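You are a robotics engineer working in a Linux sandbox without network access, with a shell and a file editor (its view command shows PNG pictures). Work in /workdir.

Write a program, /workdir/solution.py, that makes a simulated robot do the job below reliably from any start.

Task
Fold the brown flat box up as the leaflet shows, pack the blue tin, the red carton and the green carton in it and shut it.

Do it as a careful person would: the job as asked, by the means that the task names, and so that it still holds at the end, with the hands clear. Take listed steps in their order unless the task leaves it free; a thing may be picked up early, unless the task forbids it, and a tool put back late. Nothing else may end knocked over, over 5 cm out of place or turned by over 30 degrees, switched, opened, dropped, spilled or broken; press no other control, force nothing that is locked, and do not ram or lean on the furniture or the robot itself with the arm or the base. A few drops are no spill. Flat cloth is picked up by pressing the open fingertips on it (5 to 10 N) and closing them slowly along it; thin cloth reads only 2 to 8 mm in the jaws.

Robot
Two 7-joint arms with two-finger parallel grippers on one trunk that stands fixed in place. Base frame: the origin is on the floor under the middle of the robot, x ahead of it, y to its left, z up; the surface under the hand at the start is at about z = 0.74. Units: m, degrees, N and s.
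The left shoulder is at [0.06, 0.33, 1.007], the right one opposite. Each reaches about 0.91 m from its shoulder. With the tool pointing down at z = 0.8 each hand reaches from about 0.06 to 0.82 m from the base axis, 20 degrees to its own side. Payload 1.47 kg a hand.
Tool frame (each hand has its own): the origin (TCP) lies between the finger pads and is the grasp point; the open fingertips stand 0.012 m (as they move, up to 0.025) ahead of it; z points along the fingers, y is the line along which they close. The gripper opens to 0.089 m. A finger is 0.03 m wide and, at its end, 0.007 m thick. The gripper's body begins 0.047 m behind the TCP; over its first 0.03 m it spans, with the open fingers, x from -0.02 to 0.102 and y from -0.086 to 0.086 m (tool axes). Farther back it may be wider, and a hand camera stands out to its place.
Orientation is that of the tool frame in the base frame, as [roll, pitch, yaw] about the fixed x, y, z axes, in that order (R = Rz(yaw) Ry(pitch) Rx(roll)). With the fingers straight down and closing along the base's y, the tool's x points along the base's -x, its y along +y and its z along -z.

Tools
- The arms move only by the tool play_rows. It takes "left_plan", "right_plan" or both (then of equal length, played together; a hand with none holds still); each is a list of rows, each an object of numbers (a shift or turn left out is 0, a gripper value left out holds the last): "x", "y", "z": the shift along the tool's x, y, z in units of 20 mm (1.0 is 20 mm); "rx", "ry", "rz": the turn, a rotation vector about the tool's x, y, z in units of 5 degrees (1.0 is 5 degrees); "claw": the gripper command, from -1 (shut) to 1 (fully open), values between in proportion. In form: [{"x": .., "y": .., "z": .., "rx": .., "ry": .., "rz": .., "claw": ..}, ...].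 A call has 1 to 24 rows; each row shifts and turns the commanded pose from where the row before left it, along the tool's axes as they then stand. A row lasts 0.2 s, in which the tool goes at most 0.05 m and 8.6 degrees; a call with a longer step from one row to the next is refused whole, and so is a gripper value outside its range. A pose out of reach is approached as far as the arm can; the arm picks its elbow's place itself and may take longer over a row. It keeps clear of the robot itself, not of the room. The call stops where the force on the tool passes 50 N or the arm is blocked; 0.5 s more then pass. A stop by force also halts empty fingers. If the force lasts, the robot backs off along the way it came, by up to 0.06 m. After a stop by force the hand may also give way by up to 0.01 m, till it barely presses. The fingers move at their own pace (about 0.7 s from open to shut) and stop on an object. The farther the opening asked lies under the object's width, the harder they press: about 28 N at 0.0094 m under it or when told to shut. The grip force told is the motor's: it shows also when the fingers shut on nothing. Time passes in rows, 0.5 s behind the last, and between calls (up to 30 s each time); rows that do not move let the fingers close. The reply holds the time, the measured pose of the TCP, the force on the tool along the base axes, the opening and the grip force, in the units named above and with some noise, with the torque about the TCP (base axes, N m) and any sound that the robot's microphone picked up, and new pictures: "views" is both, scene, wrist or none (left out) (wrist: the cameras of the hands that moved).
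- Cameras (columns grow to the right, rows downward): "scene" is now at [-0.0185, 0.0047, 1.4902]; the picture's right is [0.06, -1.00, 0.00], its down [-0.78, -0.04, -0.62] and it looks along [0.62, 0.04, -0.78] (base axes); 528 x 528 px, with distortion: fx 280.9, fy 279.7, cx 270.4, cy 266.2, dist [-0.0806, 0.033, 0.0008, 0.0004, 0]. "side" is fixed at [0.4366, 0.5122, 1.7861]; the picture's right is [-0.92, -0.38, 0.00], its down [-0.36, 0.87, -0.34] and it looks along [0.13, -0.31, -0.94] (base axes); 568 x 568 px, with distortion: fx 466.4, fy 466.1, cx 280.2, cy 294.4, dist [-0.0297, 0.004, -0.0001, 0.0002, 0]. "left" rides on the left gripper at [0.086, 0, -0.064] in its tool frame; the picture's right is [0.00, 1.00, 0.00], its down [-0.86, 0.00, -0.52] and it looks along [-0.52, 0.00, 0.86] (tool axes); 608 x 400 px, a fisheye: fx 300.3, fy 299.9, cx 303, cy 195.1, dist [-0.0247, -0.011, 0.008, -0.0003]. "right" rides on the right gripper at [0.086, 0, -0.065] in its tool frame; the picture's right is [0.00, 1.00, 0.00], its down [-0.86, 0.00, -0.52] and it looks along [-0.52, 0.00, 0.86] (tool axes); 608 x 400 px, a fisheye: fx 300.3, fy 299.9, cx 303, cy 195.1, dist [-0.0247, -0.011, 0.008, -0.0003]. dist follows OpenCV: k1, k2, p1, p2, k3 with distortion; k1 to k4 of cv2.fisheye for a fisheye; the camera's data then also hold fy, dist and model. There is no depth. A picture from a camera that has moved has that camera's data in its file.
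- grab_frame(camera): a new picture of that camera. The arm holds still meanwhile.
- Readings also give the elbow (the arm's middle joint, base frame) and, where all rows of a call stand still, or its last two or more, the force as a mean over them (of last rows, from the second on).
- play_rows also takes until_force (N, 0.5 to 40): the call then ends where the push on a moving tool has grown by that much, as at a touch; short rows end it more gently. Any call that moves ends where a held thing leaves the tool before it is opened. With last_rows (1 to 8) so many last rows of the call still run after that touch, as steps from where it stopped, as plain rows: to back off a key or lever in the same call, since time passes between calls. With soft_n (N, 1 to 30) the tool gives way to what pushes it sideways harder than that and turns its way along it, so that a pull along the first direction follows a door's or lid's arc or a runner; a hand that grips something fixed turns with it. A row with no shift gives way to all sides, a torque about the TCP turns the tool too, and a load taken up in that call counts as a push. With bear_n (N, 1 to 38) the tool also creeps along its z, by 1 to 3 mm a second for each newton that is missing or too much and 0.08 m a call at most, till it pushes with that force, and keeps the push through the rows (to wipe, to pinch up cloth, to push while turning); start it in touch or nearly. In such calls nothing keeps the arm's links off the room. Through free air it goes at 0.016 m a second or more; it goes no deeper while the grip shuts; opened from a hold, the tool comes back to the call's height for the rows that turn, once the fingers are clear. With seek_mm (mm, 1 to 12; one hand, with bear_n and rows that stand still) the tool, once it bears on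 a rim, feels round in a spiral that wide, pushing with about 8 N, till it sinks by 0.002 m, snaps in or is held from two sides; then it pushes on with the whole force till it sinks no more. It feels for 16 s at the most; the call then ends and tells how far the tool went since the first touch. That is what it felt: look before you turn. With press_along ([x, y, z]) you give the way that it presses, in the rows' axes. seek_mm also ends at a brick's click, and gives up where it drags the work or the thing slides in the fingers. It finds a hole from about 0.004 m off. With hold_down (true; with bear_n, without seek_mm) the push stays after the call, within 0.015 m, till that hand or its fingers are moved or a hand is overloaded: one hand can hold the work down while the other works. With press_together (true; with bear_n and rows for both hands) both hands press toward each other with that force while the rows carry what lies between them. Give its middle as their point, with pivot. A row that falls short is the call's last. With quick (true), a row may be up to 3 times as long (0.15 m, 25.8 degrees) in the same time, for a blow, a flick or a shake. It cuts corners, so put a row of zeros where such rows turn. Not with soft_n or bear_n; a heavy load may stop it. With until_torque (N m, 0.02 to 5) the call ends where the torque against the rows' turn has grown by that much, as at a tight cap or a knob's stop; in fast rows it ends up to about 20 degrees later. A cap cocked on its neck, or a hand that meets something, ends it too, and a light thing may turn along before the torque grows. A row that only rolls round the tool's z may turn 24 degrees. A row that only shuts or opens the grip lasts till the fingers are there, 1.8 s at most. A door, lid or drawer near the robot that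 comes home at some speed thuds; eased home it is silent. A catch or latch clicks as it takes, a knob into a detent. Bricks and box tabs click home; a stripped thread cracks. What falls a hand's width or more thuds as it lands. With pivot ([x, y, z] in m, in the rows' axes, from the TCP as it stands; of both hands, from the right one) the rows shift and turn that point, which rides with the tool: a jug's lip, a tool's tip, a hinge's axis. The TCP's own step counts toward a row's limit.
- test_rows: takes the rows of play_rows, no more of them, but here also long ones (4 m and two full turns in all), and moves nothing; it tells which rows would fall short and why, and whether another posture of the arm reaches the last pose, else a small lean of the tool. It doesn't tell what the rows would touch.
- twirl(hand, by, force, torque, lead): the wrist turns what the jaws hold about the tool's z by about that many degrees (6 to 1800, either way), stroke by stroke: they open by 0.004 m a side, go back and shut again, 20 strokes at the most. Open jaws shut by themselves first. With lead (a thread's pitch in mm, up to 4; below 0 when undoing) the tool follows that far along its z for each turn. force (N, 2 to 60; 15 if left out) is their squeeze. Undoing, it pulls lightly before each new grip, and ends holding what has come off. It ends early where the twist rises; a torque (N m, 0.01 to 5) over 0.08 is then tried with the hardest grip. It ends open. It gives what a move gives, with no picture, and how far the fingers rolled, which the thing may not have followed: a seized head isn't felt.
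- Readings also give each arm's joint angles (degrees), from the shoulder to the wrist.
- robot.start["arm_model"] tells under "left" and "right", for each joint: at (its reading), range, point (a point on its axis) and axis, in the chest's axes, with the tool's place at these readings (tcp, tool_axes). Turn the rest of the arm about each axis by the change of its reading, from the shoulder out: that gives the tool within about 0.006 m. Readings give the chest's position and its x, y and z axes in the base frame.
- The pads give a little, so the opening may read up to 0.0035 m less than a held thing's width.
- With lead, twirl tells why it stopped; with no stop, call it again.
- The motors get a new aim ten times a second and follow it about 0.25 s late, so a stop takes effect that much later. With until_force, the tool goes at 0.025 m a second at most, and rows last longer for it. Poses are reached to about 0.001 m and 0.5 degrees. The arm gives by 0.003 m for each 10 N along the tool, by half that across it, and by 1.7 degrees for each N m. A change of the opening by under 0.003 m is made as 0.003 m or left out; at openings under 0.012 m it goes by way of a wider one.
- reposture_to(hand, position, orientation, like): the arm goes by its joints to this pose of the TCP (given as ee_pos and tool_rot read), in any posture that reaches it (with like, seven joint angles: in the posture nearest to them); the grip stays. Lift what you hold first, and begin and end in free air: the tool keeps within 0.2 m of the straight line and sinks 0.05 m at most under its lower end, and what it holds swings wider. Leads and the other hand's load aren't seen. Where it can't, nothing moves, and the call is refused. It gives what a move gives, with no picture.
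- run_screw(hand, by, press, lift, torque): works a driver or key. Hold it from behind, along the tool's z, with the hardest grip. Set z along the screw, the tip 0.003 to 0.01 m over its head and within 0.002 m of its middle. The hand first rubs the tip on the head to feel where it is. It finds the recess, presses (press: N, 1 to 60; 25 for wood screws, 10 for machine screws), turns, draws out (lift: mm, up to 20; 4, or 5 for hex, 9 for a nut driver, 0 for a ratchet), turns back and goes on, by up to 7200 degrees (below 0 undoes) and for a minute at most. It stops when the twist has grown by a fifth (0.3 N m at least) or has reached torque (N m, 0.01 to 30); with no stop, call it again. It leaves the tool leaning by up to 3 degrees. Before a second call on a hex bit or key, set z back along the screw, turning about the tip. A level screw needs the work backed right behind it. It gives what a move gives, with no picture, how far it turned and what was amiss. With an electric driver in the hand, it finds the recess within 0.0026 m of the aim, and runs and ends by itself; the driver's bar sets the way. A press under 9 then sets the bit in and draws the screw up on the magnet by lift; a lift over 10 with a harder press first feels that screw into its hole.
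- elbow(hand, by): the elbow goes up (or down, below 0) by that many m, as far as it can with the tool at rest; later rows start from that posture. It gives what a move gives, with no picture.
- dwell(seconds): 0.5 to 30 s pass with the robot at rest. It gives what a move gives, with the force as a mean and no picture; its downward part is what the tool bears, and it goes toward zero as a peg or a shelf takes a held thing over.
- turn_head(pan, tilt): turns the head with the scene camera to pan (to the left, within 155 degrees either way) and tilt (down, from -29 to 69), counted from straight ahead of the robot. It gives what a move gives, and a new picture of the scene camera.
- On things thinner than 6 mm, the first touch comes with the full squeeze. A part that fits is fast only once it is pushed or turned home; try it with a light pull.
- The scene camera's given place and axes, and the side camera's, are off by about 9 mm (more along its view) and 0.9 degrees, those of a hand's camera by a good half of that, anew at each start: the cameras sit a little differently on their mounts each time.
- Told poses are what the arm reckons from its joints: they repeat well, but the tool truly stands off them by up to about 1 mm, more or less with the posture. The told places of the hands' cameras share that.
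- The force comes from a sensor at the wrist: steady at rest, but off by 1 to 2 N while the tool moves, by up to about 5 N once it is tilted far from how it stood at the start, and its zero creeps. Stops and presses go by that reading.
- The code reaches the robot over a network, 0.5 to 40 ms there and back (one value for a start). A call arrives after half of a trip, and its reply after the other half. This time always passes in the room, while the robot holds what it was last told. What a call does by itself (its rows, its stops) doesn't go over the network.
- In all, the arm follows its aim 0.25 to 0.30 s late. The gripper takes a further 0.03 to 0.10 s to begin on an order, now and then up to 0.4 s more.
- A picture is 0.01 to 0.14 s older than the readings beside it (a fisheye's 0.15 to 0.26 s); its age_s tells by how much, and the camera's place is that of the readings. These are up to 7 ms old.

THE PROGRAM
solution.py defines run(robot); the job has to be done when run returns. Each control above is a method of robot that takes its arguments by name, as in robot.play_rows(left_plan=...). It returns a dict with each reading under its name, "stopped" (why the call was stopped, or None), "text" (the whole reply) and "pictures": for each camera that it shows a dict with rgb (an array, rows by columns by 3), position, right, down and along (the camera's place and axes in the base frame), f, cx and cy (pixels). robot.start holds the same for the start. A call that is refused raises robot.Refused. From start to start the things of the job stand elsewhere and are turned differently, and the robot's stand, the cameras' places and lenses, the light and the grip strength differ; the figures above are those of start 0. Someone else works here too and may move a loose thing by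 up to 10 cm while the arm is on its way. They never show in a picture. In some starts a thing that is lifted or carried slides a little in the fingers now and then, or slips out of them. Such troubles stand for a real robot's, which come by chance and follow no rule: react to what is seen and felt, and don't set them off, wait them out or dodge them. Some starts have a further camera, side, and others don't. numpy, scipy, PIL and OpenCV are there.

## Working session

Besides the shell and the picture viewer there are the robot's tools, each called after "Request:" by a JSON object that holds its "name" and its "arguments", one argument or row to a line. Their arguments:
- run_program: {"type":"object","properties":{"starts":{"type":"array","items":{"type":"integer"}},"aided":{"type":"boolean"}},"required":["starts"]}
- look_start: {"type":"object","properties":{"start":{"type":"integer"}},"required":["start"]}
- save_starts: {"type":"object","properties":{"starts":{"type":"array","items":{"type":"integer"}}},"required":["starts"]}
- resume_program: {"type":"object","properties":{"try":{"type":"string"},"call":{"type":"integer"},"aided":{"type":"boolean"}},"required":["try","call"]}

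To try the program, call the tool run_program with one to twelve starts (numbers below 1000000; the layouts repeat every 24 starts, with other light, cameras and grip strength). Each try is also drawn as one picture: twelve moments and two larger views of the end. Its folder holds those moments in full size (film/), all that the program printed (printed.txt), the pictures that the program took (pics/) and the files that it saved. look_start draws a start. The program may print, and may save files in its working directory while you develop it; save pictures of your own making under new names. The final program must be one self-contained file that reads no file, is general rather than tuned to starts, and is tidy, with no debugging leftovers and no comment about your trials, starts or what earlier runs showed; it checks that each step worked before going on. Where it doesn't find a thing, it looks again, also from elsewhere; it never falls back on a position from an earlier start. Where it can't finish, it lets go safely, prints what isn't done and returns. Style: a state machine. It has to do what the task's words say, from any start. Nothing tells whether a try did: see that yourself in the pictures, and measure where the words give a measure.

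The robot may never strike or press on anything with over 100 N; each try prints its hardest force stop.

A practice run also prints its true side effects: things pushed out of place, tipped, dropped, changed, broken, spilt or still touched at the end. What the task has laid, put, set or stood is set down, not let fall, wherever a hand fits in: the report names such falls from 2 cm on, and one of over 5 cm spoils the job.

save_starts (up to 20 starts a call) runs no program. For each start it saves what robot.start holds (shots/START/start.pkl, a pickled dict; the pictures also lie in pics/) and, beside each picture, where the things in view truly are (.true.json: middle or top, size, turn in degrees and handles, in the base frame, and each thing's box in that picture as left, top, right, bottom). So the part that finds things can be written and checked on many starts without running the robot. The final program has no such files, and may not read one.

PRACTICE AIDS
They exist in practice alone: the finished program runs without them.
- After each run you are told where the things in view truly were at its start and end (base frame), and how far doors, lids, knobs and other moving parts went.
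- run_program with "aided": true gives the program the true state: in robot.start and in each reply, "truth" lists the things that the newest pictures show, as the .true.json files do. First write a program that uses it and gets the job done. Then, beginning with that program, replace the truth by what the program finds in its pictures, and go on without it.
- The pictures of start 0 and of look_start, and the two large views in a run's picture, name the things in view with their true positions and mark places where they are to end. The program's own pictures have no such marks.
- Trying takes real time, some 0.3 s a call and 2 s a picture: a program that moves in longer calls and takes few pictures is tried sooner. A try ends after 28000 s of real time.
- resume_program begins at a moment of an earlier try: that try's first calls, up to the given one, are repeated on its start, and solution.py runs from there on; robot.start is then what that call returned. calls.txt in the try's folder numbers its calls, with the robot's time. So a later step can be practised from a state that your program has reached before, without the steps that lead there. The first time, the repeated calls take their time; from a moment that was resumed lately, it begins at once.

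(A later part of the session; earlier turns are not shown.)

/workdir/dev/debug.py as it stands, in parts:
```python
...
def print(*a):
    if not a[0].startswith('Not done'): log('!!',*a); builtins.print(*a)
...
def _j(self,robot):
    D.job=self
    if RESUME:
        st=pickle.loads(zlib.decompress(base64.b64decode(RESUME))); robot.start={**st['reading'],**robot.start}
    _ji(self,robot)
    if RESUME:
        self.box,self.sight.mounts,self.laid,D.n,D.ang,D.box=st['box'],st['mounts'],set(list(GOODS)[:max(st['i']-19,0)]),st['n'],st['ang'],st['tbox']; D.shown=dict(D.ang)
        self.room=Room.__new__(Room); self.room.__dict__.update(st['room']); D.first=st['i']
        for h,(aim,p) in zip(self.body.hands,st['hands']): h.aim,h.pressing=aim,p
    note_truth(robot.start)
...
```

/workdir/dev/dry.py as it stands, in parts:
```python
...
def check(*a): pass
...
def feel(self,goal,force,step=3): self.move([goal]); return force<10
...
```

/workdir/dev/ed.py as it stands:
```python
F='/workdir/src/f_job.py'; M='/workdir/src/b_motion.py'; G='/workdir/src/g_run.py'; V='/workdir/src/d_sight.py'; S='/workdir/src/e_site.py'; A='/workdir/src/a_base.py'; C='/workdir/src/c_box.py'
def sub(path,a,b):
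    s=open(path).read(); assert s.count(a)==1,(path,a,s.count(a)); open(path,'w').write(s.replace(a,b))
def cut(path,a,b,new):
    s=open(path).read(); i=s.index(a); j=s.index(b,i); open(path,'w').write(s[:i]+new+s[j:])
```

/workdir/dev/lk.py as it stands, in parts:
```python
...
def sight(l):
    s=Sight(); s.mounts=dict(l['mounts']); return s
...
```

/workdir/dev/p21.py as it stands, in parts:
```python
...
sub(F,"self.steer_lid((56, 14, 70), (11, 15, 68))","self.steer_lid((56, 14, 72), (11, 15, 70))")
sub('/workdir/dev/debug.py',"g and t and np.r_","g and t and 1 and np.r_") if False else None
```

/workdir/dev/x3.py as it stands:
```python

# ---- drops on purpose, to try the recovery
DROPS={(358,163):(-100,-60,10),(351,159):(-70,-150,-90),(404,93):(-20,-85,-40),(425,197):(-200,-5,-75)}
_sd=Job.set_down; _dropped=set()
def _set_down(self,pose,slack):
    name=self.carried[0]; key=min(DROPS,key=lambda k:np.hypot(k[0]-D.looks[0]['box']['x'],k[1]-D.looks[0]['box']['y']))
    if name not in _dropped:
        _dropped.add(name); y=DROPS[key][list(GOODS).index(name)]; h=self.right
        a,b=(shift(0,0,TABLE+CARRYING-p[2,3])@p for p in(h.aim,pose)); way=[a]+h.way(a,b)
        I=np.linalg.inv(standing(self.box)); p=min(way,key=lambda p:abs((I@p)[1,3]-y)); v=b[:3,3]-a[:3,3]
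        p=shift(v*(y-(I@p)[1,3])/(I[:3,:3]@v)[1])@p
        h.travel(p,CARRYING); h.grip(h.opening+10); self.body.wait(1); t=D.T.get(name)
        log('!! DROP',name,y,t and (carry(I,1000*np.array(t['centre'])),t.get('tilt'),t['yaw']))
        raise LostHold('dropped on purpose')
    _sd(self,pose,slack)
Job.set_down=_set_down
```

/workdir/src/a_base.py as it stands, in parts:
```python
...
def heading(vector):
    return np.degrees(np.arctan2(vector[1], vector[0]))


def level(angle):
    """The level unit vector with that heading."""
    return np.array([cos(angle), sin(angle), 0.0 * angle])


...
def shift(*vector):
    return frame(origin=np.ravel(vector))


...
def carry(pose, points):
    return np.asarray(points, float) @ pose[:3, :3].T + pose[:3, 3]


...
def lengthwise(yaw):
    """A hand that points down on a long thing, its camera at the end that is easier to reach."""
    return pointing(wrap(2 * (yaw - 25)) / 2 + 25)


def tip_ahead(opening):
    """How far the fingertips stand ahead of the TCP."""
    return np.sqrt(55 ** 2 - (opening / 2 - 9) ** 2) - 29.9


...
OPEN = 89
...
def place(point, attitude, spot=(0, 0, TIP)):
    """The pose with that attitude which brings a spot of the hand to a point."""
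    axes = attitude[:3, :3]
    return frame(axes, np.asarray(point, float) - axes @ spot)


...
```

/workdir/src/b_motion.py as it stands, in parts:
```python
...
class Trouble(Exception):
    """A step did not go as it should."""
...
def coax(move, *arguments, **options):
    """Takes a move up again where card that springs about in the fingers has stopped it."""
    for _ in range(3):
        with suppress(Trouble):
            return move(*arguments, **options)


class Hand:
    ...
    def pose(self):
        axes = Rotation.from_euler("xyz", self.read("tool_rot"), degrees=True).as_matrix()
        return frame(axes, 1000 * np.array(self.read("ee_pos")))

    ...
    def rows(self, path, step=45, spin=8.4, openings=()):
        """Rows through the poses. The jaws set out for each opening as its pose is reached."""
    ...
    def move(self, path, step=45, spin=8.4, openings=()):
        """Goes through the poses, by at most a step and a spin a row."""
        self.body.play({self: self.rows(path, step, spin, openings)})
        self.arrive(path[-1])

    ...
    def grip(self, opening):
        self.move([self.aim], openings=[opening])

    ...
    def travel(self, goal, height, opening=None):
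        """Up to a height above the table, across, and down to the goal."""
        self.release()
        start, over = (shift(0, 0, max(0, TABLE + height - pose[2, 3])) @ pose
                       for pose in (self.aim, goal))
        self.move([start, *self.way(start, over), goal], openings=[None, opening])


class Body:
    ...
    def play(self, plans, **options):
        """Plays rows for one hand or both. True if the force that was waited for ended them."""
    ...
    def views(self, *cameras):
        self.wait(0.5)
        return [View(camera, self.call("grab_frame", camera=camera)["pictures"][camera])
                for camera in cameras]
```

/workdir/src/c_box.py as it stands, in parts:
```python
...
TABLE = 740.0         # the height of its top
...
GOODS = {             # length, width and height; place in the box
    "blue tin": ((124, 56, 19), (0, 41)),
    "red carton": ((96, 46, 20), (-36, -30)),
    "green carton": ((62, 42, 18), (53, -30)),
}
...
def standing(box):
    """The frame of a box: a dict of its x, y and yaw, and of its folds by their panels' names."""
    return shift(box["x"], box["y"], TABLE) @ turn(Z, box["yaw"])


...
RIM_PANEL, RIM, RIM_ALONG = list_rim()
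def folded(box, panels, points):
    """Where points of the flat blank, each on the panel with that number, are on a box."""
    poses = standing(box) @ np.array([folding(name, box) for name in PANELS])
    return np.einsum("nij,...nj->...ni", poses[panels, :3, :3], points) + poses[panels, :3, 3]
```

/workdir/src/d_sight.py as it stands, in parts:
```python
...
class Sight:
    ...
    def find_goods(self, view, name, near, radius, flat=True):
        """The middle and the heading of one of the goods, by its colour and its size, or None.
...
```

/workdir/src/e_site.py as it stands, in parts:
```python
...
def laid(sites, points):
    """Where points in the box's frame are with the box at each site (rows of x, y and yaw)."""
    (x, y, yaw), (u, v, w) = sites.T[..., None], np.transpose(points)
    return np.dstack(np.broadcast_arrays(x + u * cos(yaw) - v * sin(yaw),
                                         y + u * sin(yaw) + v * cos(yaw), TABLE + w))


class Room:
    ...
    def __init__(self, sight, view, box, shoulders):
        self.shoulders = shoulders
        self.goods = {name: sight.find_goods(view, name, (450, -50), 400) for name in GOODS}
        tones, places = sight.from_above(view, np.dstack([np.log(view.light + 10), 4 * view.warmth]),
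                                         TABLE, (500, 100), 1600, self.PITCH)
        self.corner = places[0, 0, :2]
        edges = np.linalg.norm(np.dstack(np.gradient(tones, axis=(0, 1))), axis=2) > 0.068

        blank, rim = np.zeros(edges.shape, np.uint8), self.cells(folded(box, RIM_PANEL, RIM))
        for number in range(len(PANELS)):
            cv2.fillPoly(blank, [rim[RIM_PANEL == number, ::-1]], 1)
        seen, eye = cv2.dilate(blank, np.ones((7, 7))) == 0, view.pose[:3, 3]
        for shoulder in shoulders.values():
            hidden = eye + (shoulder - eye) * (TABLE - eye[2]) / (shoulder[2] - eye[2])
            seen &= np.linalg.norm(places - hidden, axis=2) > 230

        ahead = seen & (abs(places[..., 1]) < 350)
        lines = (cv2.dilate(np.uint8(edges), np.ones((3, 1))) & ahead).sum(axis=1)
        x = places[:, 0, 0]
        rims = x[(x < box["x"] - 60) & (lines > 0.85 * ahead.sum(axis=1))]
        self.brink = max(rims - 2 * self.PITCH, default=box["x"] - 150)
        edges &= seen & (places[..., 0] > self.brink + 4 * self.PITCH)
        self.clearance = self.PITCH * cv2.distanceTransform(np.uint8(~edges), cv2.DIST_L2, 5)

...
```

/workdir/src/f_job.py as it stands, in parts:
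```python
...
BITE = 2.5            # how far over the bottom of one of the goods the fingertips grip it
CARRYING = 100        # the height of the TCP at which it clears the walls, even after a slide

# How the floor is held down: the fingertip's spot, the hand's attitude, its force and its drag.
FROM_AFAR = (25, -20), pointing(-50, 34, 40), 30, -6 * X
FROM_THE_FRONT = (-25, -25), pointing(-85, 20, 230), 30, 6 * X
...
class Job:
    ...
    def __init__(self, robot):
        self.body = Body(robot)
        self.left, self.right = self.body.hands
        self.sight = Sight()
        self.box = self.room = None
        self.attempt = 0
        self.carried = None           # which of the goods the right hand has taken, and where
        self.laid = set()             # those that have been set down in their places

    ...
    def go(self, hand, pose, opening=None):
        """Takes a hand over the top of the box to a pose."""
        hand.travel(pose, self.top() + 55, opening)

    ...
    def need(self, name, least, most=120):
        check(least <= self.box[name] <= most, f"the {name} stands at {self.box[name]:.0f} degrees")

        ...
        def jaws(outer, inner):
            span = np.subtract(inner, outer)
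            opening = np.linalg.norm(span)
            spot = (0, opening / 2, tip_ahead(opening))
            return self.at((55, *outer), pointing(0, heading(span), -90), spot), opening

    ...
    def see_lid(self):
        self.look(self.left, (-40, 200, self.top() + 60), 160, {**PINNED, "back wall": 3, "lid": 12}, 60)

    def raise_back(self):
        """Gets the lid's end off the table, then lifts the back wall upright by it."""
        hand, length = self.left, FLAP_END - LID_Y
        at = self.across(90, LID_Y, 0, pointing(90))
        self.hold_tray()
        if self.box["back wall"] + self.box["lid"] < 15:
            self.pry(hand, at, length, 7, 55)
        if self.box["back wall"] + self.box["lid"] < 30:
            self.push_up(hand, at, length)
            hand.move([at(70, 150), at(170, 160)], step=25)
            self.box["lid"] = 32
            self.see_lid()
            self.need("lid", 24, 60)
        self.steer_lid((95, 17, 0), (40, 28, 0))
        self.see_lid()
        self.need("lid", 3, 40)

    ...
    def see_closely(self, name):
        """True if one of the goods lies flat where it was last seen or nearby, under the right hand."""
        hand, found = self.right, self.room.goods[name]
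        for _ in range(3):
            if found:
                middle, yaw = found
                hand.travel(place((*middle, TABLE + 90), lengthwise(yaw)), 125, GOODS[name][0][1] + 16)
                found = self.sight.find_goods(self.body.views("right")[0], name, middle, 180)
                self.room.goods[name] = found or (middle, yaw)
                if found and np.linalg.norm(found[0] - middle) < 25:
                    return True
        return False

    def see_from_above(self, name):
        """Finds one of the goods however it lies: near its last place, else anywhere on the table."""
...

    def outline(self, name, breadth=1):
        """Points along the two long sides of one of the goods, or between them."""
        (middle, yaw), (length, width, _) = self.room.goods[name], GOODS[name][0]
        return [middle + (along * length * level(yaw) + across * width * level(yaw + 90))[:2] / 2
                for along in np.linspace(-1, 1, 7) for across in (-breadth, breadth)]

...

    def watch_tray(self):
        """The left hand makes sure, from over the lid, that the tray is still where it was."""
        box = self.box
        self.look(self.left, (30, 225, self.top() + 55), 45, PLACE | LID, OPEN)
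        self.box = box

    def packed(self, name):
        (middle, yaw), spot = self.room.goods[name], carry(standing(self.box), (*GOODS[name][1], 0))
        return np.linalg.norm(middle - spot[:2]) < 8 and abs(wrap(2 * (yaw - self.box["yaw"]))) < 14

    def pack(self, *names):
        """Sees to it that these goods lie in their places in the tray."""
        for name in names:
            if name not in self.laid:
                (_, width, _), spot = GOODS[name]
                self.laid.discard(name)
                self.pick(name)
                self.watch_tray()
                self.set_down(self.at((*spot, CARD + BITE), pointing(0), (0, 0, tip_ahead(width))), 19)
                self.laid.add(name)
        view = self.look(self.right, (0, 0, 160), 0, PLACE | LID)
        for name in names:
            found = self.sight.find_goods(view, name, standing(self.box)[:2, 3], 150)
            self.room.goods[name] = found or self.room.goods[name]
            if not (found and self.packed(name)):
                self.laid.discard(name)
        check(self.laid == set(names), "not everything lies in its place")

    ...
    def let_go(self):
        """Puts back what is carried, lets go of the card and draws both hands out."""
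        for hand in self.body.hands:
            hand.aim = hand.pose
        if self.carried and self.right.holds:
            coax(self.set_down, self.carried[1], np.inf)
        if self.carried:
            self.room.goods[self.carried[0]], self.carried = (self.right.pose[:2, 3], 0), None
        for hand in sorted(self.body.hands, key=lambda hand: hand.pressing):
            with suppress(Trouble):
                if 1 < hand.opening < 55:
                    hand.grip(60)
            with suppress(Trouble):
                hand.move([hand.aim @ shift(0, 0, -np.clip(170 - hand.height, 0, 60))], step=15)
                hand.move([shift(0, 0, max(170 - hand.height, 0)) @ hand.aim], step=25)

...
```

```bash
cd /workdir; ls runs/046_start17/pics | tail -30 | tr '\n' ' '; python3 -c "
import cv2,numpy as np,glob
a=cv2.imread('runs/046_start17/pics/502_right.png'); fs=sorted(glob.glob('runs/046_start15/pics/*_right.png')); b=cv2.imread(fs[-1]); print(fs[-3:])
cv2.imwrite('/tmp/v.png',np.hstack([a,b]))"; ./L 046_start17 'GOODS red|GOODS green' | head
```

```text
434_right.json 434_right.png 439_right.json 439_right.png 445_right.json 445_right.png 450_right.json 450_right.png 463_scene.json 463_scene.png 466_left.json 466_left.png 467_right.json 467_right.png 471_left.json 471_left.png 472_right.json 472_right.png 479_right.json 479_right.png 484_right.json 484_right.png 491_right.json 491_right.png 496_right.json 496_right.png 502_right.json 502_right.png 507_right.json 507_right.png ['runs/046_start15/pics/559_right.png', 'runs/046_start15/pics/564_right.png', 'runs/046_start15/pics/576_right.png']
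## /workdir/runs/046_start17
GOODS red carton   [ 343.  -125.1  -83.9] [3.  2.9 0.1]
GOODS green carton   [ 420.3 -113.1  -81.9] [3.3 1.9 2.1]
```

View /tmp/v.png

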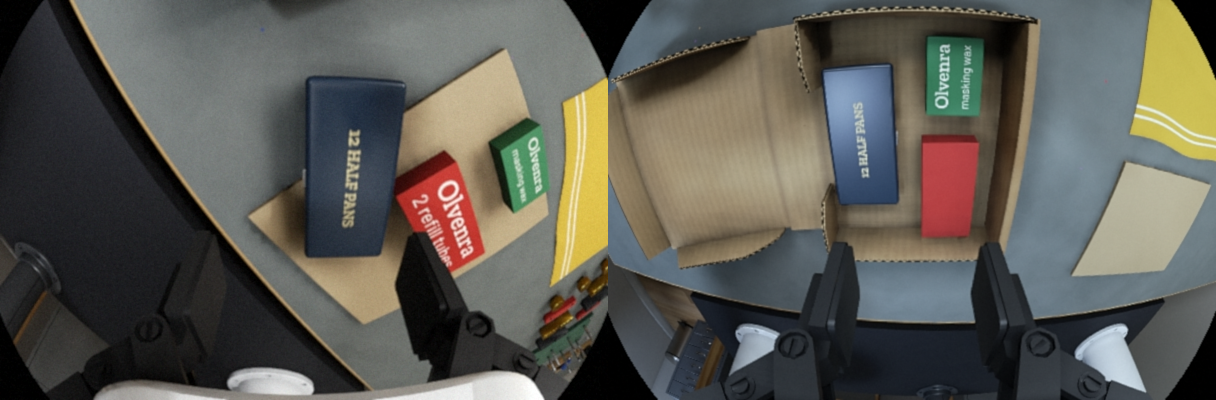

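```bash
cd /workdir/dev; cat > /tmp/e2.py <<'EOF'
from ed import *
sub(F,'''
# How the floor is held down:''','''
# Grasps on one of the goods: how far off its middle, in lengths, and the room left in the jaws.
GRASPS = [(0, 16), (0, 7), (0.3, 14), (-0.3, 14), (0.52, 14), (-0.52, 14)]

# How the floor is held down:''')
sub(F,"# which of the goods the right hand has taken, and where","# which of the goods the right hand has, and a pose to put it back")
sub(S,'''        self.goods = {name: sight.find_goods(view, name, (450, -50), 400) for name in GOODS}
''','''        self.goods = {name: sight.find_goods(view, name, (450, -50), 400) for name in GOODS}
        self.homes = dict(self.goods)
''')
sub(F,'''        self.see_lid()
        self.need("lid", 5, 40)
''','''        self.see_lid()
        check(self.box["back wall"] + self.box["lid"] > 11, "the lid lies on the table")
''')
sub(F,'''                hand.travel(place((*middle, TABLE + 90), lengthwise(yaw)), 125, GOODS[name][0][1] + 16)
''','''                hand.travel(place((*middle, TABLE + 135), lengthwise(yaw)), 135, OPEN)
                if hand.feel(shift(0, 0, -45) @ hand.aim, 5, step=5):
                    return False
''')
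cut(F,"    def outline(self, name, breadth=1):","    def watch_tray(self):",'''    def outline(self, name):
        """Points along each of the two long sides of one of the goods."""
        (middle, yaw), (length, width, _) = self.room.goods[name], GOODS[name][0]
        return np.array([[(*middle, TABLE) + along * length * level(yaw) + side * width * level(yaw + 90)
                          for along in np.linspace(-0.5, 0.5, 7)] for side in (-0.5, 0.5)])

    def drag_clear(self, name):
        """Drags one of the goods sideways by its top, away from what it lies too close to."""
        hand, (middle, yaw) = self.right, self.room.goods[name]
        rim = folded(self.box, RIM_PANEL, RIM)
        others = [side for other, found in self.room.goods.items() if found and other != name
                  for side in self.outline(other)]
        obstacles = np.vstack([rim[rim[:, 2] > TABLE + 30], *others])
        gaps = np.minimum(cdist(self.outline(name)[:, 3, :2], obstacles[:, :2]).min(axis=1), 60)
        way = 0.7 * (gaps[1] - gaps[0]) * level(yaw + 90)
        hand.travel(place((*middle, TABLE + 135), lengthwise(yaw)), 135, opening=0)
        check(hand.feel(shift(0, 0, -123) @ hand.aim, 2, step=5), f"the {name} is not felt")
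        self.body.play({hand: hand.rows([hand.aim] * 3 + [shift(way) @ hand.aim], 2)}, bear_n=5)
        hand.aim = hand.pose

    def take(self, name, offset, room, flat):
        """True if the right hand gets hold of one of the goods, that far off its middle."""
        hand, found = self.right, self.room.goods[name]
        length, width, _ = GOODS[name][0]

        def at(z, lying=found):
            spot = (offset * length, 0, tip_ahead(width))
            return place((*lying[0], TABLE + z), lengthwise(lying[1]), spot)

        hand.travel(at(72 if flat else 115), 0, width + room + (0 if flat else 12))
        hand.feel(at(-4), 2, step=5)
        if flat and hand.height > 11:
            return False
        hand.move([at(hand.height + BITE)], step=10)
        if flat and (offset, room) == GRASPS[0]:
            seen = self.sight.find_goods(self.body.views("right")[0], name, found[0], 120)
            if not seen or np.linalg.norm(seen[0] - found[0]) > 6:
                return False
        hand.grip(width - 10)
        if abs(hand.opening - width) > 4:
            hand.grip(width + room)
            return False
        self.carried = name, hand.aim if flat and not offset else at(8, self.room.homes[name] or found)
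        return True

    def pick(self, name):
        """Takes one of the goods by its middle. If it lies badly, it is first laid where it was."""
        for _ in range(3):
            for offset, room in GRASPS:
                flat = self.see_closely(name)
                if not flat:
                    self.see_from_above(name)
                    flat = self.see_closely(name)
                if self.take(name, offset, room, flat):
                    if flat and not offset:
                        return
                    self.put_back()
                    break
            else:
                self.drag_clear(name)
        raise Trouble(f"the fingers get no hold of the {name}")

    def set_down(self, pose, slack, height=CARRYING):
        """Lowers what the right hand carries till it stands, at most some way over a pose."""
        hand = self.right
        hand.travel(shift(0, 0, height - 30) @ pose, height)
        check(hand.holds, "what was carried has slipped out")
        hand.feel(shift(0, 0, -8) @ pose, 2, step=5)
        check(hand.pose[2, 3] < pose[2, 3] + slack, "something is in the way")
        hand.grip(hand.opening + 6)
        self.room.goods[self.carried[0]] = hand.pose[:2, 3], heading(hand.pose[:, 0])
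        self.carried = None
        hand.move([shift(0, 0, height - 10) @ pose], step=25)

    def put_back(self):
        self.set_down(self.carried[1], np.inf, CARRYING + 55)

''')
cut(F,"    def packed(self, name):","    def pack(self",'''    def packed(self, name):
        """True if one of the goods lies in the tray, clear of where the wings and the flap go."""
        x, y, _ = carry(np.linalg.inv(standing(self.box)), self.outline(name)).T
        return abs(x).max() < 93 and -65 < y.min() and y.max() < 79

''')
sub(F,'''                self.laid.discard(name)
                self.pick(name)''','''                self.pick(name)''')
sub(F,"coax(self.set_down, self.carried[1], np.inf)","coax(self.put_back)")
sub('/workdir/dev/debug.py',"self.room.__dict__.update(st['room']);","self.room.__dict__.update(st['room']); self.room.__dict__.setdefault('homes',dict(self.room.goods));")
sub('/workdir/dev/x3.py',"def _set_down(self,pose,slack):","def _set_down(self,pose,slack,*more):")
sub('/workdir/dev/x3.py',"    if name not in _dropped:","    if name not in _dropped and not more:")
sub('/workdir/dev/x3.py',"_sd(self,pose,slack)","_sd(self,pose,slack,*more)")
EOF
PYTHONPATH=. python3 /tmp/e2.py; cd ..; sed -n '/def see_closely/,/def outline/p' src/f_job.py
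```

```text
    def see_closely(self, name):
        """True if one of the goods lies flat where it was last seen or nearby, under the right hand."""
        hand, found = self.right, self.room.goods[name]
        for _ in range(3):
            if found:
                middle, yaw = found
                hand.travel(place((*middle, TABLE + 135), lengthwise(yaw)), 135, OPEN)
                if hand.feel(shift(0, 0, -45) @ hand.aim, 5, step=5):
                    return False
                found = self.sight.find_goods(self.body.views("right")[0], name, middle, 180)
                self.room.goods[name] = found or (middle, yaw)
                if found and np.linalg.norm(found[0] - middle) < 25:
                    return True
        return False

    def see_from_above(self, name):
        """Finds one of the goods however it lies: near its last place, else anywhere on the table."""
        hand, found = self.right, self.room.goods[name]
        for _ in range(4):
            if found:
                middle = found[0]
                hand.travel(place((*middle, TABLE + 290), pointing(70, 22, -110), CAMERA), 200, OPEN)
                found = self.sight.find_goods(self.body.views("right")[0], name, middle, 200, flat=False)
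                self.room.goods[name] = found
                if found and np.linalg.norm(found[0] - middle) < 40:
                    return
            else:
                hand.travel(place((330, -345, TABLE + 300), pointing(-60)), 200)
                views = self.body.views("scene", "right")
                for flat, view in product((True, False), views):
                    found = found or self.sight.find_goods(view, name, (450, -50), 400, flat)
        raise Trouble(f"the {name} is not found")

    def outline(self, name):
```

```bash
cd /workdir/dev; PYTHONPATH=. python3 - <<'EOF'
from ed import *
sub(F,"hand.feel(at(-4), 2, step=5)","hand.feel(at(-4), 2)")
EOF
cd ..; sed -n 1,200p dev/t5.py | head -30; ./B x=dev/x3.py
```

```text
from dry import *
import dry as DR
from data import load
cal=pickle.load(open("/workdir/v/cal.pkl",'rb')); ims=[]
SH={'left':np.array([60,330,1007.]),'right':np.array([60,-330,1007.])}
G={}
for f in ('a_base','b_motion','c_box','d_sight','e_site'): exec(open(f'/workdir/src/{f}.py').read(),G)
for s in cal:
    D=load(f'036_start{s}'); v=G['View']('scene',D[0]['pic']); sg=G['Sight'](); st,sg.mounts=cal[s]
    t=time.time(); r=G['Room'](sg,v,st,SH); sites=[]
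    start=pickle.load(open(f'/workdir/shots/{s}/start.pkl','rb'))
    res=dry((st['x'],st['y'],st['yaw']),goods=r.goods,start=start,room=r,out=lambda *a:sites.append(a[1]) if len(a)>1 else 0)
    o=''
    for i,x in res.items():
        if x['err'][0]>1 or x['lim'][0]<10: o+=f" {i}:{x['lim'][1]}{x['lim'][2]}={x['lim'][0]}@{x['lim'][3]}"+(f"E{x['err']}" if x['err'][0]>1 else '')
        if x['gap'][0]<22: o+=f" {i}:g{x['gap']}"
        if x['jump'][0]>25: o+=f" {i}:j{x['jump']}"
    cl=[round(r.clearance[tuple(r.cells(laid(p[None],n['free']))[0].T)].min()) for p,n in zip(sites,(FOLDING,LIDDING))]
    print(s,*sites,cl,o.replace(', ',',').replace("'",''),f'{time.time()-t:.1f}s')
    im,_=sg.from_above(v,v.colour,TABLE,(500,100),1600,4); im=np.uint8(im[...,::-1]).copy(); im[r.clearance==0]=(0,0,255); im[r.cells(np.array([r.brink,0]))[0]]=(0,255,0)
    for p,n,c in zip(sites,(FOLDING,LIDDING),((255,0,0),(0,255,255))): im[tuple(r.cells(laid(p[None],n['free']))[0].T)]=c
    im=im[::-1,::-1][110:300,40:330].copy(); cv2.putText(im,str(s),(5,20),0,0.7,(0,255,255),2); ims.append(cv2.resize(im,None,fx=1.3,fy=1.3,interpolation=0))
cv2.imwrite("/workdir/v/a.png",np.vstack([np.hstack(ims[i*4:i*4+4]) for i in range(3)]))
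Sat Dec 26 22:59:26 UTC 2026
```

Request:
{"name": "run_program", "arguments": {
  "starts": [9,12,15,17],
  "aided": true
}}

```text
start 9: the program ran to its end; ended at 1089 s after 586 calls; force stops 0; side effects: none; picture: runs/049_start9/film.png
truly, at the start (base frame, m): brown flat box middle [0.358, 0.163, 0.741], turned -20.0 degrees; blue tin middle [0.256, -0.159, 0.755], turned -106.0 degrees; brown flat box inside top [0.358, 0.165, 0.743], turned -20.0 degrees; red carton middle [0.336, -0.185, 0.756], turned -111.0 degrees; green carton middle [0.411, -0.209, 0.755], turned -111.0 degrees; goods board middle [0.331, -0.183, 0.743], turned -108.0 degrees; brown flat box right side middle [0.476, 0.12, 0.741], turned to 0.0 degrees (shut 90.0, open 0.0); brown flat box back wall middle [0.394, 0.263, 0.741], turned to -0.0 degrees (shut 90.0, open 0.0); brown flat box right back ear middle [0.511, 0.219, 0.741], turned to 0.0 degrees (shut 90.0, open 0.0); brown flat box front wall middle [0.321, 0.064, 0.741], turned to -0.0 degrees (shut 90.0, open 0.0); brown flat box right front ear middle [0.439, 0.019, 0.741], turned to -0.0 degrees (shut 90.0, open 0.0); brown flat box lid middle [0.428, 0.357, 0.741], turned to 0.0 degrees (shut 90.0, open 0.0); brown flat box right lid wing middle [0.538, 0.32, 0.741], turned to 0.0 degrees (shut 90.0, open 0.0); brown flat box wall top middle [0.312, 0.038, 0.741], turned to -0.0 degrees (shut 90.0, open 0.0); brown flat box left side middle [0.239, 0.206, 0.741], turned to 0.0 degrees (shut 90.0, open 0.0); brown flat box left back ear middle [0.276, 0.305, 0.741], turned to 0.0 degrees (shut 90.0, open 0.0)
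truly, at the end (base frame, m): brown flat box middle [0.431, 0.07, 0.741], turned -3.0 degrees; blue tin middle [0.434, 0.11, 0.752], turned 176.0 degrees; brown flat box inside top [0.431, 0.071, 0.743], turned -3.0 degrees; red carton middle [0.397, 0.042, 0.753], turned 177.0 degrees; green carton middle [0.488, 0.036, 0.752], turned 177.0 degrees; brown flat box left back ear middle [0.361, 0.152, 0.766], turned to 90.9 degrees (shut 90.0, open 0.0); goods board middle [0.331, -0.183, 0.743], turned -108.0 degrees; thumb nut middle [0.495, -0.442, 0.748], turned 90.0 degrees; brown flat box back wall middle [0.436, 0.152, 0.766], turned to 87.5 degrees (shut 90.0, open 0.0); brown flat box lid middle [0.431, 0.077, 0.789], turned to 92.6 degrees (shut 90.0, open 0.0); brown flat box left lid wing middle [0.335, 0.079, 0.771], turned to 93.1 degrees (shut 90.0, open 0.0); bearing cap middle [0.515, -0.489, 0.746], turned -90.0 degrees; thumb nut middle [0.553, -0.442, 0.748], turned 90.0 degrees; brown flat box left side middle [0.33, 0.076, 0.766], turned to 89.5 degrees (shut 90.0, open 0.0); brown flat box right back ear middle [0.51, 0.143, 0.766], turned to 90.7 degrees (shut 90.0, open 0.0)
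truly, parts that move: brown flat box right side turns from 90 (shut) to 0 (open) degrees: 0 at the start, 0 to 134.7 on the way, 89.6 at the end; brown flat box back wall turns from 90 (shut) to 0 (open) degrees: -0 at the start, -0.7 to 90.6 on the way, 87.5 at the end; brown flat box right back ear turns from 90 (shut) to 0 (open) degrees: 0 at the start, -1 to 160.7 on the way, 90.7 at the end; brown flat box front wall turns from 90 (shut) to 0 (open) degrees: -0 at the start, -0.1 to 90.7 on the way, 89.5 at the end; brown flat box right front ear turns from 90 (shut) to 0 (open) degrees: -0 at the start, -1 to 140.5 on the way, 89.6 at the end; brown flat box lid turns from 90 (shut) to 0 (open) degrees: 0 at the start, -0.3 to 92.6 on the way, 92.6 at the end; brown flat box right lid wing turns from 90 (shut) to 0 (open) degrees: 0 at the start, -0.1 to 151.7 on the way, 88.5 at the end; brown flat box wall top turns from 90 (shut) to 0 (open) degrees: -0 at the start, -1.6 to 82.3 on the way, 81.3 at the end
Trouble in 'pack the blue tin': dropped on purpose
Trouble in 'pack the red carton': dropped on purpose
Trouble in 'pack the green carton': dropped on purpose

start 12: the program ran to its end; ended at 944 s after 485 calls; force stops 0; side effects: none; picture: runs/049_start12/film.png
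truly, at the start (base frame, m): brown flat box middle [0.351, 0.159, 0.741], turned -5.0 degrees; blue tin middle [0.26, -0.167, 0.755], turned -73.0 degrees; brown flat box inside top [0.351, 0.16, 0.743], turned -5.0 degrees; red carton middle [0.341, -0.145, 0.756], turned -78.0 degrees; green carton middle [0.416, -0.125, 0.755], turned -78.0 degrees; brown flat box right side middle [0.476, 0.148, 0.741], turned to 0.0 degrees (shut 90.0, open 0.0); goods board middle [0.335, -0.147, 0.743], turned -75.0 degrees; brown flat box right back ear middle [0.485, 0.252, 0.741], turned to 0.0 degrees (shut 90.0, open 0.0); brown flat box right front ear middle [0.467, 0.041, 0.741], turned to -0.0 degrees (shut 90.0, open 0.0); brown flat box back wall middle [0.36, 0.264, 0.741], turned to -0.0 degrees (shut 90.0, open 0.0); brown flat box front wall middle [0.342, 0.053, 0.741], turned to -0.0 degrees (shut 90.0, open 0.0); brown flat box wall top middle [0.34, 0.026, 0.741], turned to -0.0 degrees (shut 90.0, open 0.0); brown flat box inner wall middle [0.337, -0.001, 0.741], turned to 0.0 degrees (shut 90.0, open 0.0); yellow towel middle [0.609, -0.218, 0.741], its own corners [[0.742, -0.355, 0.742], [0.746, -0.094, 0.741], [0.483, -0.087, 0.741], [0.48, -0.348, 0.741]], 100% lying open; thumb nut middle [0.495, -0.392, 0.748], turned 90.0 degrees; brown flat box right lid wing middle [0.484, 0.357, 0.741], turned to 0.0 degrees (shut 90.0, open 0.0)
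truly, at the end (base frame, m): brown flat box middle [0.419, 0.101, 0.741], turned -6.0 degrees; blue tin middle [0.428, 0.141, 0.752], turned 174.0 degrees; brown flat box inside top [0.419, 0.102, 0.743], turned -6.0 degrees; red carton middle [0.381, 0.075, 0.753], turned 173.0 degrees; green carton middle [0.468, 0.065, 0.752], turned 174.0 degrees; brown flat box left back ear middle [0.354, 0.186, 0.766], turned to 90.8 degrees (shut 90.0, open 0.0); brown flat box back wall middle [0.428, 0.183, 0.766], turned to 87.5 degrees (shut 90.0, open 0.0); thumb nut middle [0.495, -0.392, 0.748], turned 90.0 degrees; brown flat box lid middle [0.42, 0.108, 0.789], turned to 93.1 degrees (shut 90.0, open 0.0); brown flat box left lid wing middle [0.324, 0.115, 0.77], turned to 93.6 degrees (shut 90.0, open 0.0); brown flat box left side middle [0.318, 0.112, 0.766], turned to 89.5 degrees (shut 90.0, open 0.0); goods board middle [0.335, -0.147, 0.743], turned -75.0 degrees; bearing cap middle [0.515, -0.439, 0.746], turned -90.0 degrees; brown flat box right back ear middle [0.502, 0.17, 0.766], turned to 90.7 degrees (shut 90.0, open 0.0); thumb nut middle [0.553, -0.392, 0.748], turned 90.0 degrees; double bearing middle [0.515, -0.487, 0.75], turned -90.0 degrees
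truly, parts that move: brown flat box right side turns from 90 (shut) to 0 (open) degrees: 0 at the start, 0 to 134.2 on the way, 89.6 at the end; brown flat box right back ear turns from 90 (shut) to 0 (open) degrees: 0 at the start, -0.2 to 160.8 on the way, 90.7 at the end; brown flat box right front ear turns from 90 (shut) to 0 (open) degrees: -0 at the start, -0.2 to 140.9 on the way, 89.6 at the end; brown flat box back wall turns from 90 (shut) to 0 (open) degrees: -0 at the start, -0.9 to 90.6 on the way, 87.5 at the end; brown flat box front wall turns from 90 (shut) to 0 (open) degrees: -0 at the start, -0 to 91.9 on the way, 89.5 at the end; brown flat box wall top turns from 90 (shut) to 0 (open) degrees: -0 at the start, -0 to 82.1 on the way, 81.2 at the end; brown flat box inner wall turns from 90 (shut) to 0 (open) degrees: 0 at the start, -1.4 to 124 on the way, 97.8 at the end; brown flat box right lid wing turns from 90 (shut) to 0 (open) degrees: 0 at the start, -0.8 to 153.6 on the way, 89.7 at the end
Trouble in 'pack the blue tin': dropped on purpose
Trouble in 'pack the red carton': dropped on purpose
Trouble in 'pack the green carton': dropped on purpose

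start 15: the program ran to its end; ended at 931 s after 496 calls; force stops 0; side effects: gift wax was dropped, not set down; green carton was let fall 7 cm into its place; picture: runs/049_start15/film.png
truly, at the start (base frame, m): brown flat box middle [0.404, 0.093, 0.741], turned 4.0 degrees; blue tin middle [0.358, -0.326, 0.755], turned -1.0 degrees; brown flat box inside top [0.403, 0.094, 0.743], turned 4.0 degrees; red carton middle [0.362, -0.242, 0.756], turned -6.0 degrees; green carton middle [0.366, -0.164, 0.755], turned -6.0 degrees; brown flat box right side middle [0.529, 0.101, 0.741], turned to 0.0 degrees (shut 90.0, open 0.0); brown flat box back wall middle [0.396, 0.198, 0.741], turned to -0.0 degrees (shut 90.0, open 0.0); brown flat box right back ear middle [0.522, 0.206, 0.741], turned to 0.0 degrees (shut 90.0, open 0.0); brown flat box front wall middle [0.411, -0.013, 0.741], turned to -0.0 degrees (shut 90.0, open 0.0); brown flat box right front ear middle [0.536, -0.006, 0.741], turned to -0.0 degrees (shut 90.0, open 0.0); brown flat box wall top middle [0.413, -0.04, 0.741], turned to -0.0 degrees (shut 90.0, open 0.0); brown flat box left side middle [0.278, 0.084, 0.741], turned to 0.0 degrees (shut 90.0, open 0.0); brown flat box inner wall middle [0.414, -0.067, 0.741], turned to 0.0 degrees (shut 90.0, open 0.0); brown flat box left back ear middle [0.271, 0.189, 0.741], turned to 0.0 degrees (shut 90.0, open 0.0); brown flat box lid middle [0.39, 0.298, 0.741], turned to 0.0 degrees (shut 90.0, open 0.0); brown flat box left front ear middle [0.286, -0.023, 0.741], turned to -0.0 degrees (shut 90.0, open 0.0)
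truly, at the end (base frame, m): brown flat box middle [0.446, 0.086, 0.741], turned 0.0 degrees; blue tin middle [0.446, 0.128, 0.752], turned 0.0 degrees; brown flat box inside top [0.446, 0.087, 0.743], turned 0.0 degrees; red carton middle [0.407, 0.055, 0.753], turned -1.0 degrees; green carton middle [0.499, 0.058, 0.752], turned 1.0 degrees; goods board middle [0.362, -0.248, 0.743], turned -3.0 degrees; brown flat box left back ear middle [0.371, 0.164, 0.766], turned to 90.9 degrees (shut 90.0, open 0.0); brown flat box back wall middle [0.446, 0.168, 0.766], turned to 87.5 degrees (shut 90.0, open 0.0); thumb nut middle [0.495, -0.442, 0.748], turned 90.0 degrees; brown flat box lid middle [0.446, 0.093, 0.789], turned to 92.9 degrees (shut 90.0, open 0.0); brown flat box left lid wing middle [0.35, 0.09, 0.77], turned to 93.7 degrees (shut 90.0, open 0.0); brown flat box left side middle [0.344, 0.086, 0.766], turned to 89.6 degrees (shut 90.0, open 0.0); bearing cap middle [0.515, -0.489, 0.746], turned -90.0 degrees; brown flat box right back ear middle [0.521, 0.163, 0.766], turned to 90.8 degrees (shut 90.0, open 0.0); thumb nut middle [0.553, -0.442, 0.748], turned 90.0 degrees
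truly, parts that move: brown flat box right side turns from 90 (shut) to 0 (open) degrees: 0 at the start, 0 to 134.7 on the way, 89.6 at the end; brown flat box back wall turns from 90 (shut) to 0 (open) degrees: -0 at the start, -0.8 to 90.6 on the way, 87.5 at the end; brown flat box right back ear turns from 90 (shut) to 0 (open) degrees: 0 at the start, -0.9 to 160.6 on the way, 90.8 at the end; brown flat box front wall turns from 90 (shut) to 0 (open) degrees: -0 at the start, -0 to 90.6 on the way, 89.4 at the end; brown flat box right front ear turns from 90 (shut) to 0 (open) degrees: -0 at the start, -0.9 to 140 on the way, 89.6 at the end; brown flat box wall top turns from 90 (shut) to 0 (open) degrees: -0 at the start, -1.1 to 84.6 on the way, 83.5 at the end; brown flat box left side turns from 90 (shut) to 0 (open) degrees: 0 at the start, 0 to 134.3 on the way, 89.6 at the end; brown flat box inner wall turns from 90 (shut) to 0 (open) degrees: 0 at the start, -0.8 to 124.3 on the way, 95.6 at the end
Trouble in 'pack the blue tin': dropped on purpose
Trouble in 'pack the red carton': dropped on purpose
Trouble in 'pack the green carton': dropped on purpose

start 17: the program ran to its end; ended at 2065 s after 1160 calls; force stops 0; side effects: gift wax was dropped, not set down; gift tubes was dropped, not set down; red carton was let fall 6 cm into its place; green carton was let fall 5 cm into its place; picture: runs/049_start17/film.png
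truly, at the start (base frame, m): brown flat box middle [0.425, 0.197, 0.741], turned 0.0 degrees; blue tin middle [0.257, -0.141, 0.755], turned -79.0 degrees; brown flat box inside top [0.425, 0.199, 0.743], turned 0.0 degrees; red carton middle [0.34, -0.128, 0.756], turned -84.0 degrees; green carton middle [0.417, -0.115, 0.755], turned -84.0 degrees; brown flat box back wall middle [0.424, 0.303, 0.741], turned to -0.0 degrees (shut 90.0, open 0.0); brown flat box left side middle [0.299, 0.197, 0.741], turned to 0.0 degrees (shut 90.0, open 0.0); brown flat box front wall middle [0.425, 0.091, 0.741], turned to -0.0 degrees (shut 90.0, open 0.0); goods board middle [0.334, -0.128, 0.743], turned -81.0 degrees; brown flat box right side middle [0.551, 0.198, 0.741], turned to 0.0 degrees (shut 90.0, open 0.0); brown flat box wall top middle [0.426, 0.064, 0.741], turned to -0.0 degrees (shut 90.0, open 0.0); brown flat box left back ear middle [0.299, 0.302, 0.741], turned to 0.0 degrees (shut 90.0, open 0.0); brown flat box left front ear middle [0.3, 0.089, 0.741], turned to -0.0 degrees (shut 90.0, open 0.0); brown flat box right back ear middle [0.55, 0.303, 0.741], turned to 0.0 degrees (shut 90.0, open 0.0); box leaflet middle [0.691, 0.187, 0.873], turned -99.0 degrees; brown flat box inner wall middle [0.426, 0.037, 0.741], turned to -0.0 degrees (shut 90.0, open 0.0)
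truly, at the end (base frame, m): brown flat box middle [0.38, 0.271, 0.741], turned 14.0 degrees; blue tin middle [0.376, 0.299, 0.752], turned -168.0 degrees; brown flat box inside top [0.38, 0.272, 0.743], turned 14.0 degrees; red carton middle [0.353, 0.235, 0.753], turned -159.0 degrees; green carton middle [0.427, 0.226, 0.766], turned -164.0 degrees; brown flat box left lid wing middle [0.239, 0.438, 0.795], turned to 93.1 degrees (shut 90.0, open 0.0); brown flat box lid flap middle [0.315, 0.534, 0.824], turned to 68.2 degrees (shut 90.0, open 0.0); brown flat box left back ear middle [0.289, 0.328, 0.766], turned to 91.0 degrees (shut 90.0, open 0.0); brown flat box lid middle [0.332, 0.465, 0.777], turned to 12.3 degrees (shut 90.0, open 0.0); brown flat box right lid wing middle [0.427, 0.485, 0.795], turned to 89.6 degrees (shut 90.0, open 0.0); brown flat box wall top middle [0.399, 0.194, 0.79], turned to 78.6 degrees (shut 90.0, open 0.0); brown flat box right back ear middle [0.434, 0.363, 0.766], turned to 92.6 degrees (shut 90.0, open 0.0); brown flat box left side middle [0.281, 0.246, 0.766], turned to 89.4 degrees (shut 90.0, open 0.0); brown flat box back wall middle [0.355, 0.373, 0.745], turned to 9.1 degrees (shut 90.0, open 0.0); brown flat box right side middle [0.479, 0.295, 0.766], turned to 88.7 degrees (shut 90.0, open 0.0); brown flat box inner wall middle [0.398, 0.198, 0.767], turned to 100.4 degrees (shut 90.0, open 0.0)
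truly, parts that move: brown flat box back wall turns from 90 (shut) to 0 (open) degrees: -0 at the start, -1 to 88.3 on the way, 9.1 at the end; brown flat box left side turns from 90 (shut) to 0 (open) degrees: 0 at the start, 0 to 134.5 on the way, 89.4 at the end; brown flat box front wall turns from 90 (shut) to 0 (open) degrees: -0 at the start, -0 to 92.7 on the way, 89.5 at the end; brown flat box right side turns from 90 (shut) to 0 (open) degrees: 0 at the start, 0 to 134.1 on the way, 88.7 at the end; brown flat box wall top turns from 90 (shut) to 0 (open) degrees: -0 at the start, -0.4 to 81.7 on the way, 78.6 at the end; brown flat box left back ear turns from 90 (shut) to 0 (open) degrees: 0 at the start, -0.6 to 157.4 on the way, 91 at the end; brown flat box left front ear turns from 90 (shut) to 0 (open) degrees: -0 at the start, -0.6 to 140.2 on the way, 89.6 at the end; brown flat box right back ear turns from 90 (shut) to 0 (open) degrees: 0 at the start, -0.1 to 160.7 on the way, 92.6 at the end
Trouble in 'pack the blue tin': dropped on purpose
Trouble in 'pack the red carton': dropped on purpose
Trouble in 'pack the green carton': dropped on purpose
Trouble in 'pack the green carton': the fingers get no hold of the green carton
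Trouble in 'pack the green carton': the fingers get no hold of the green carton
Trouble in 'pack the green carton': the box is not found
```

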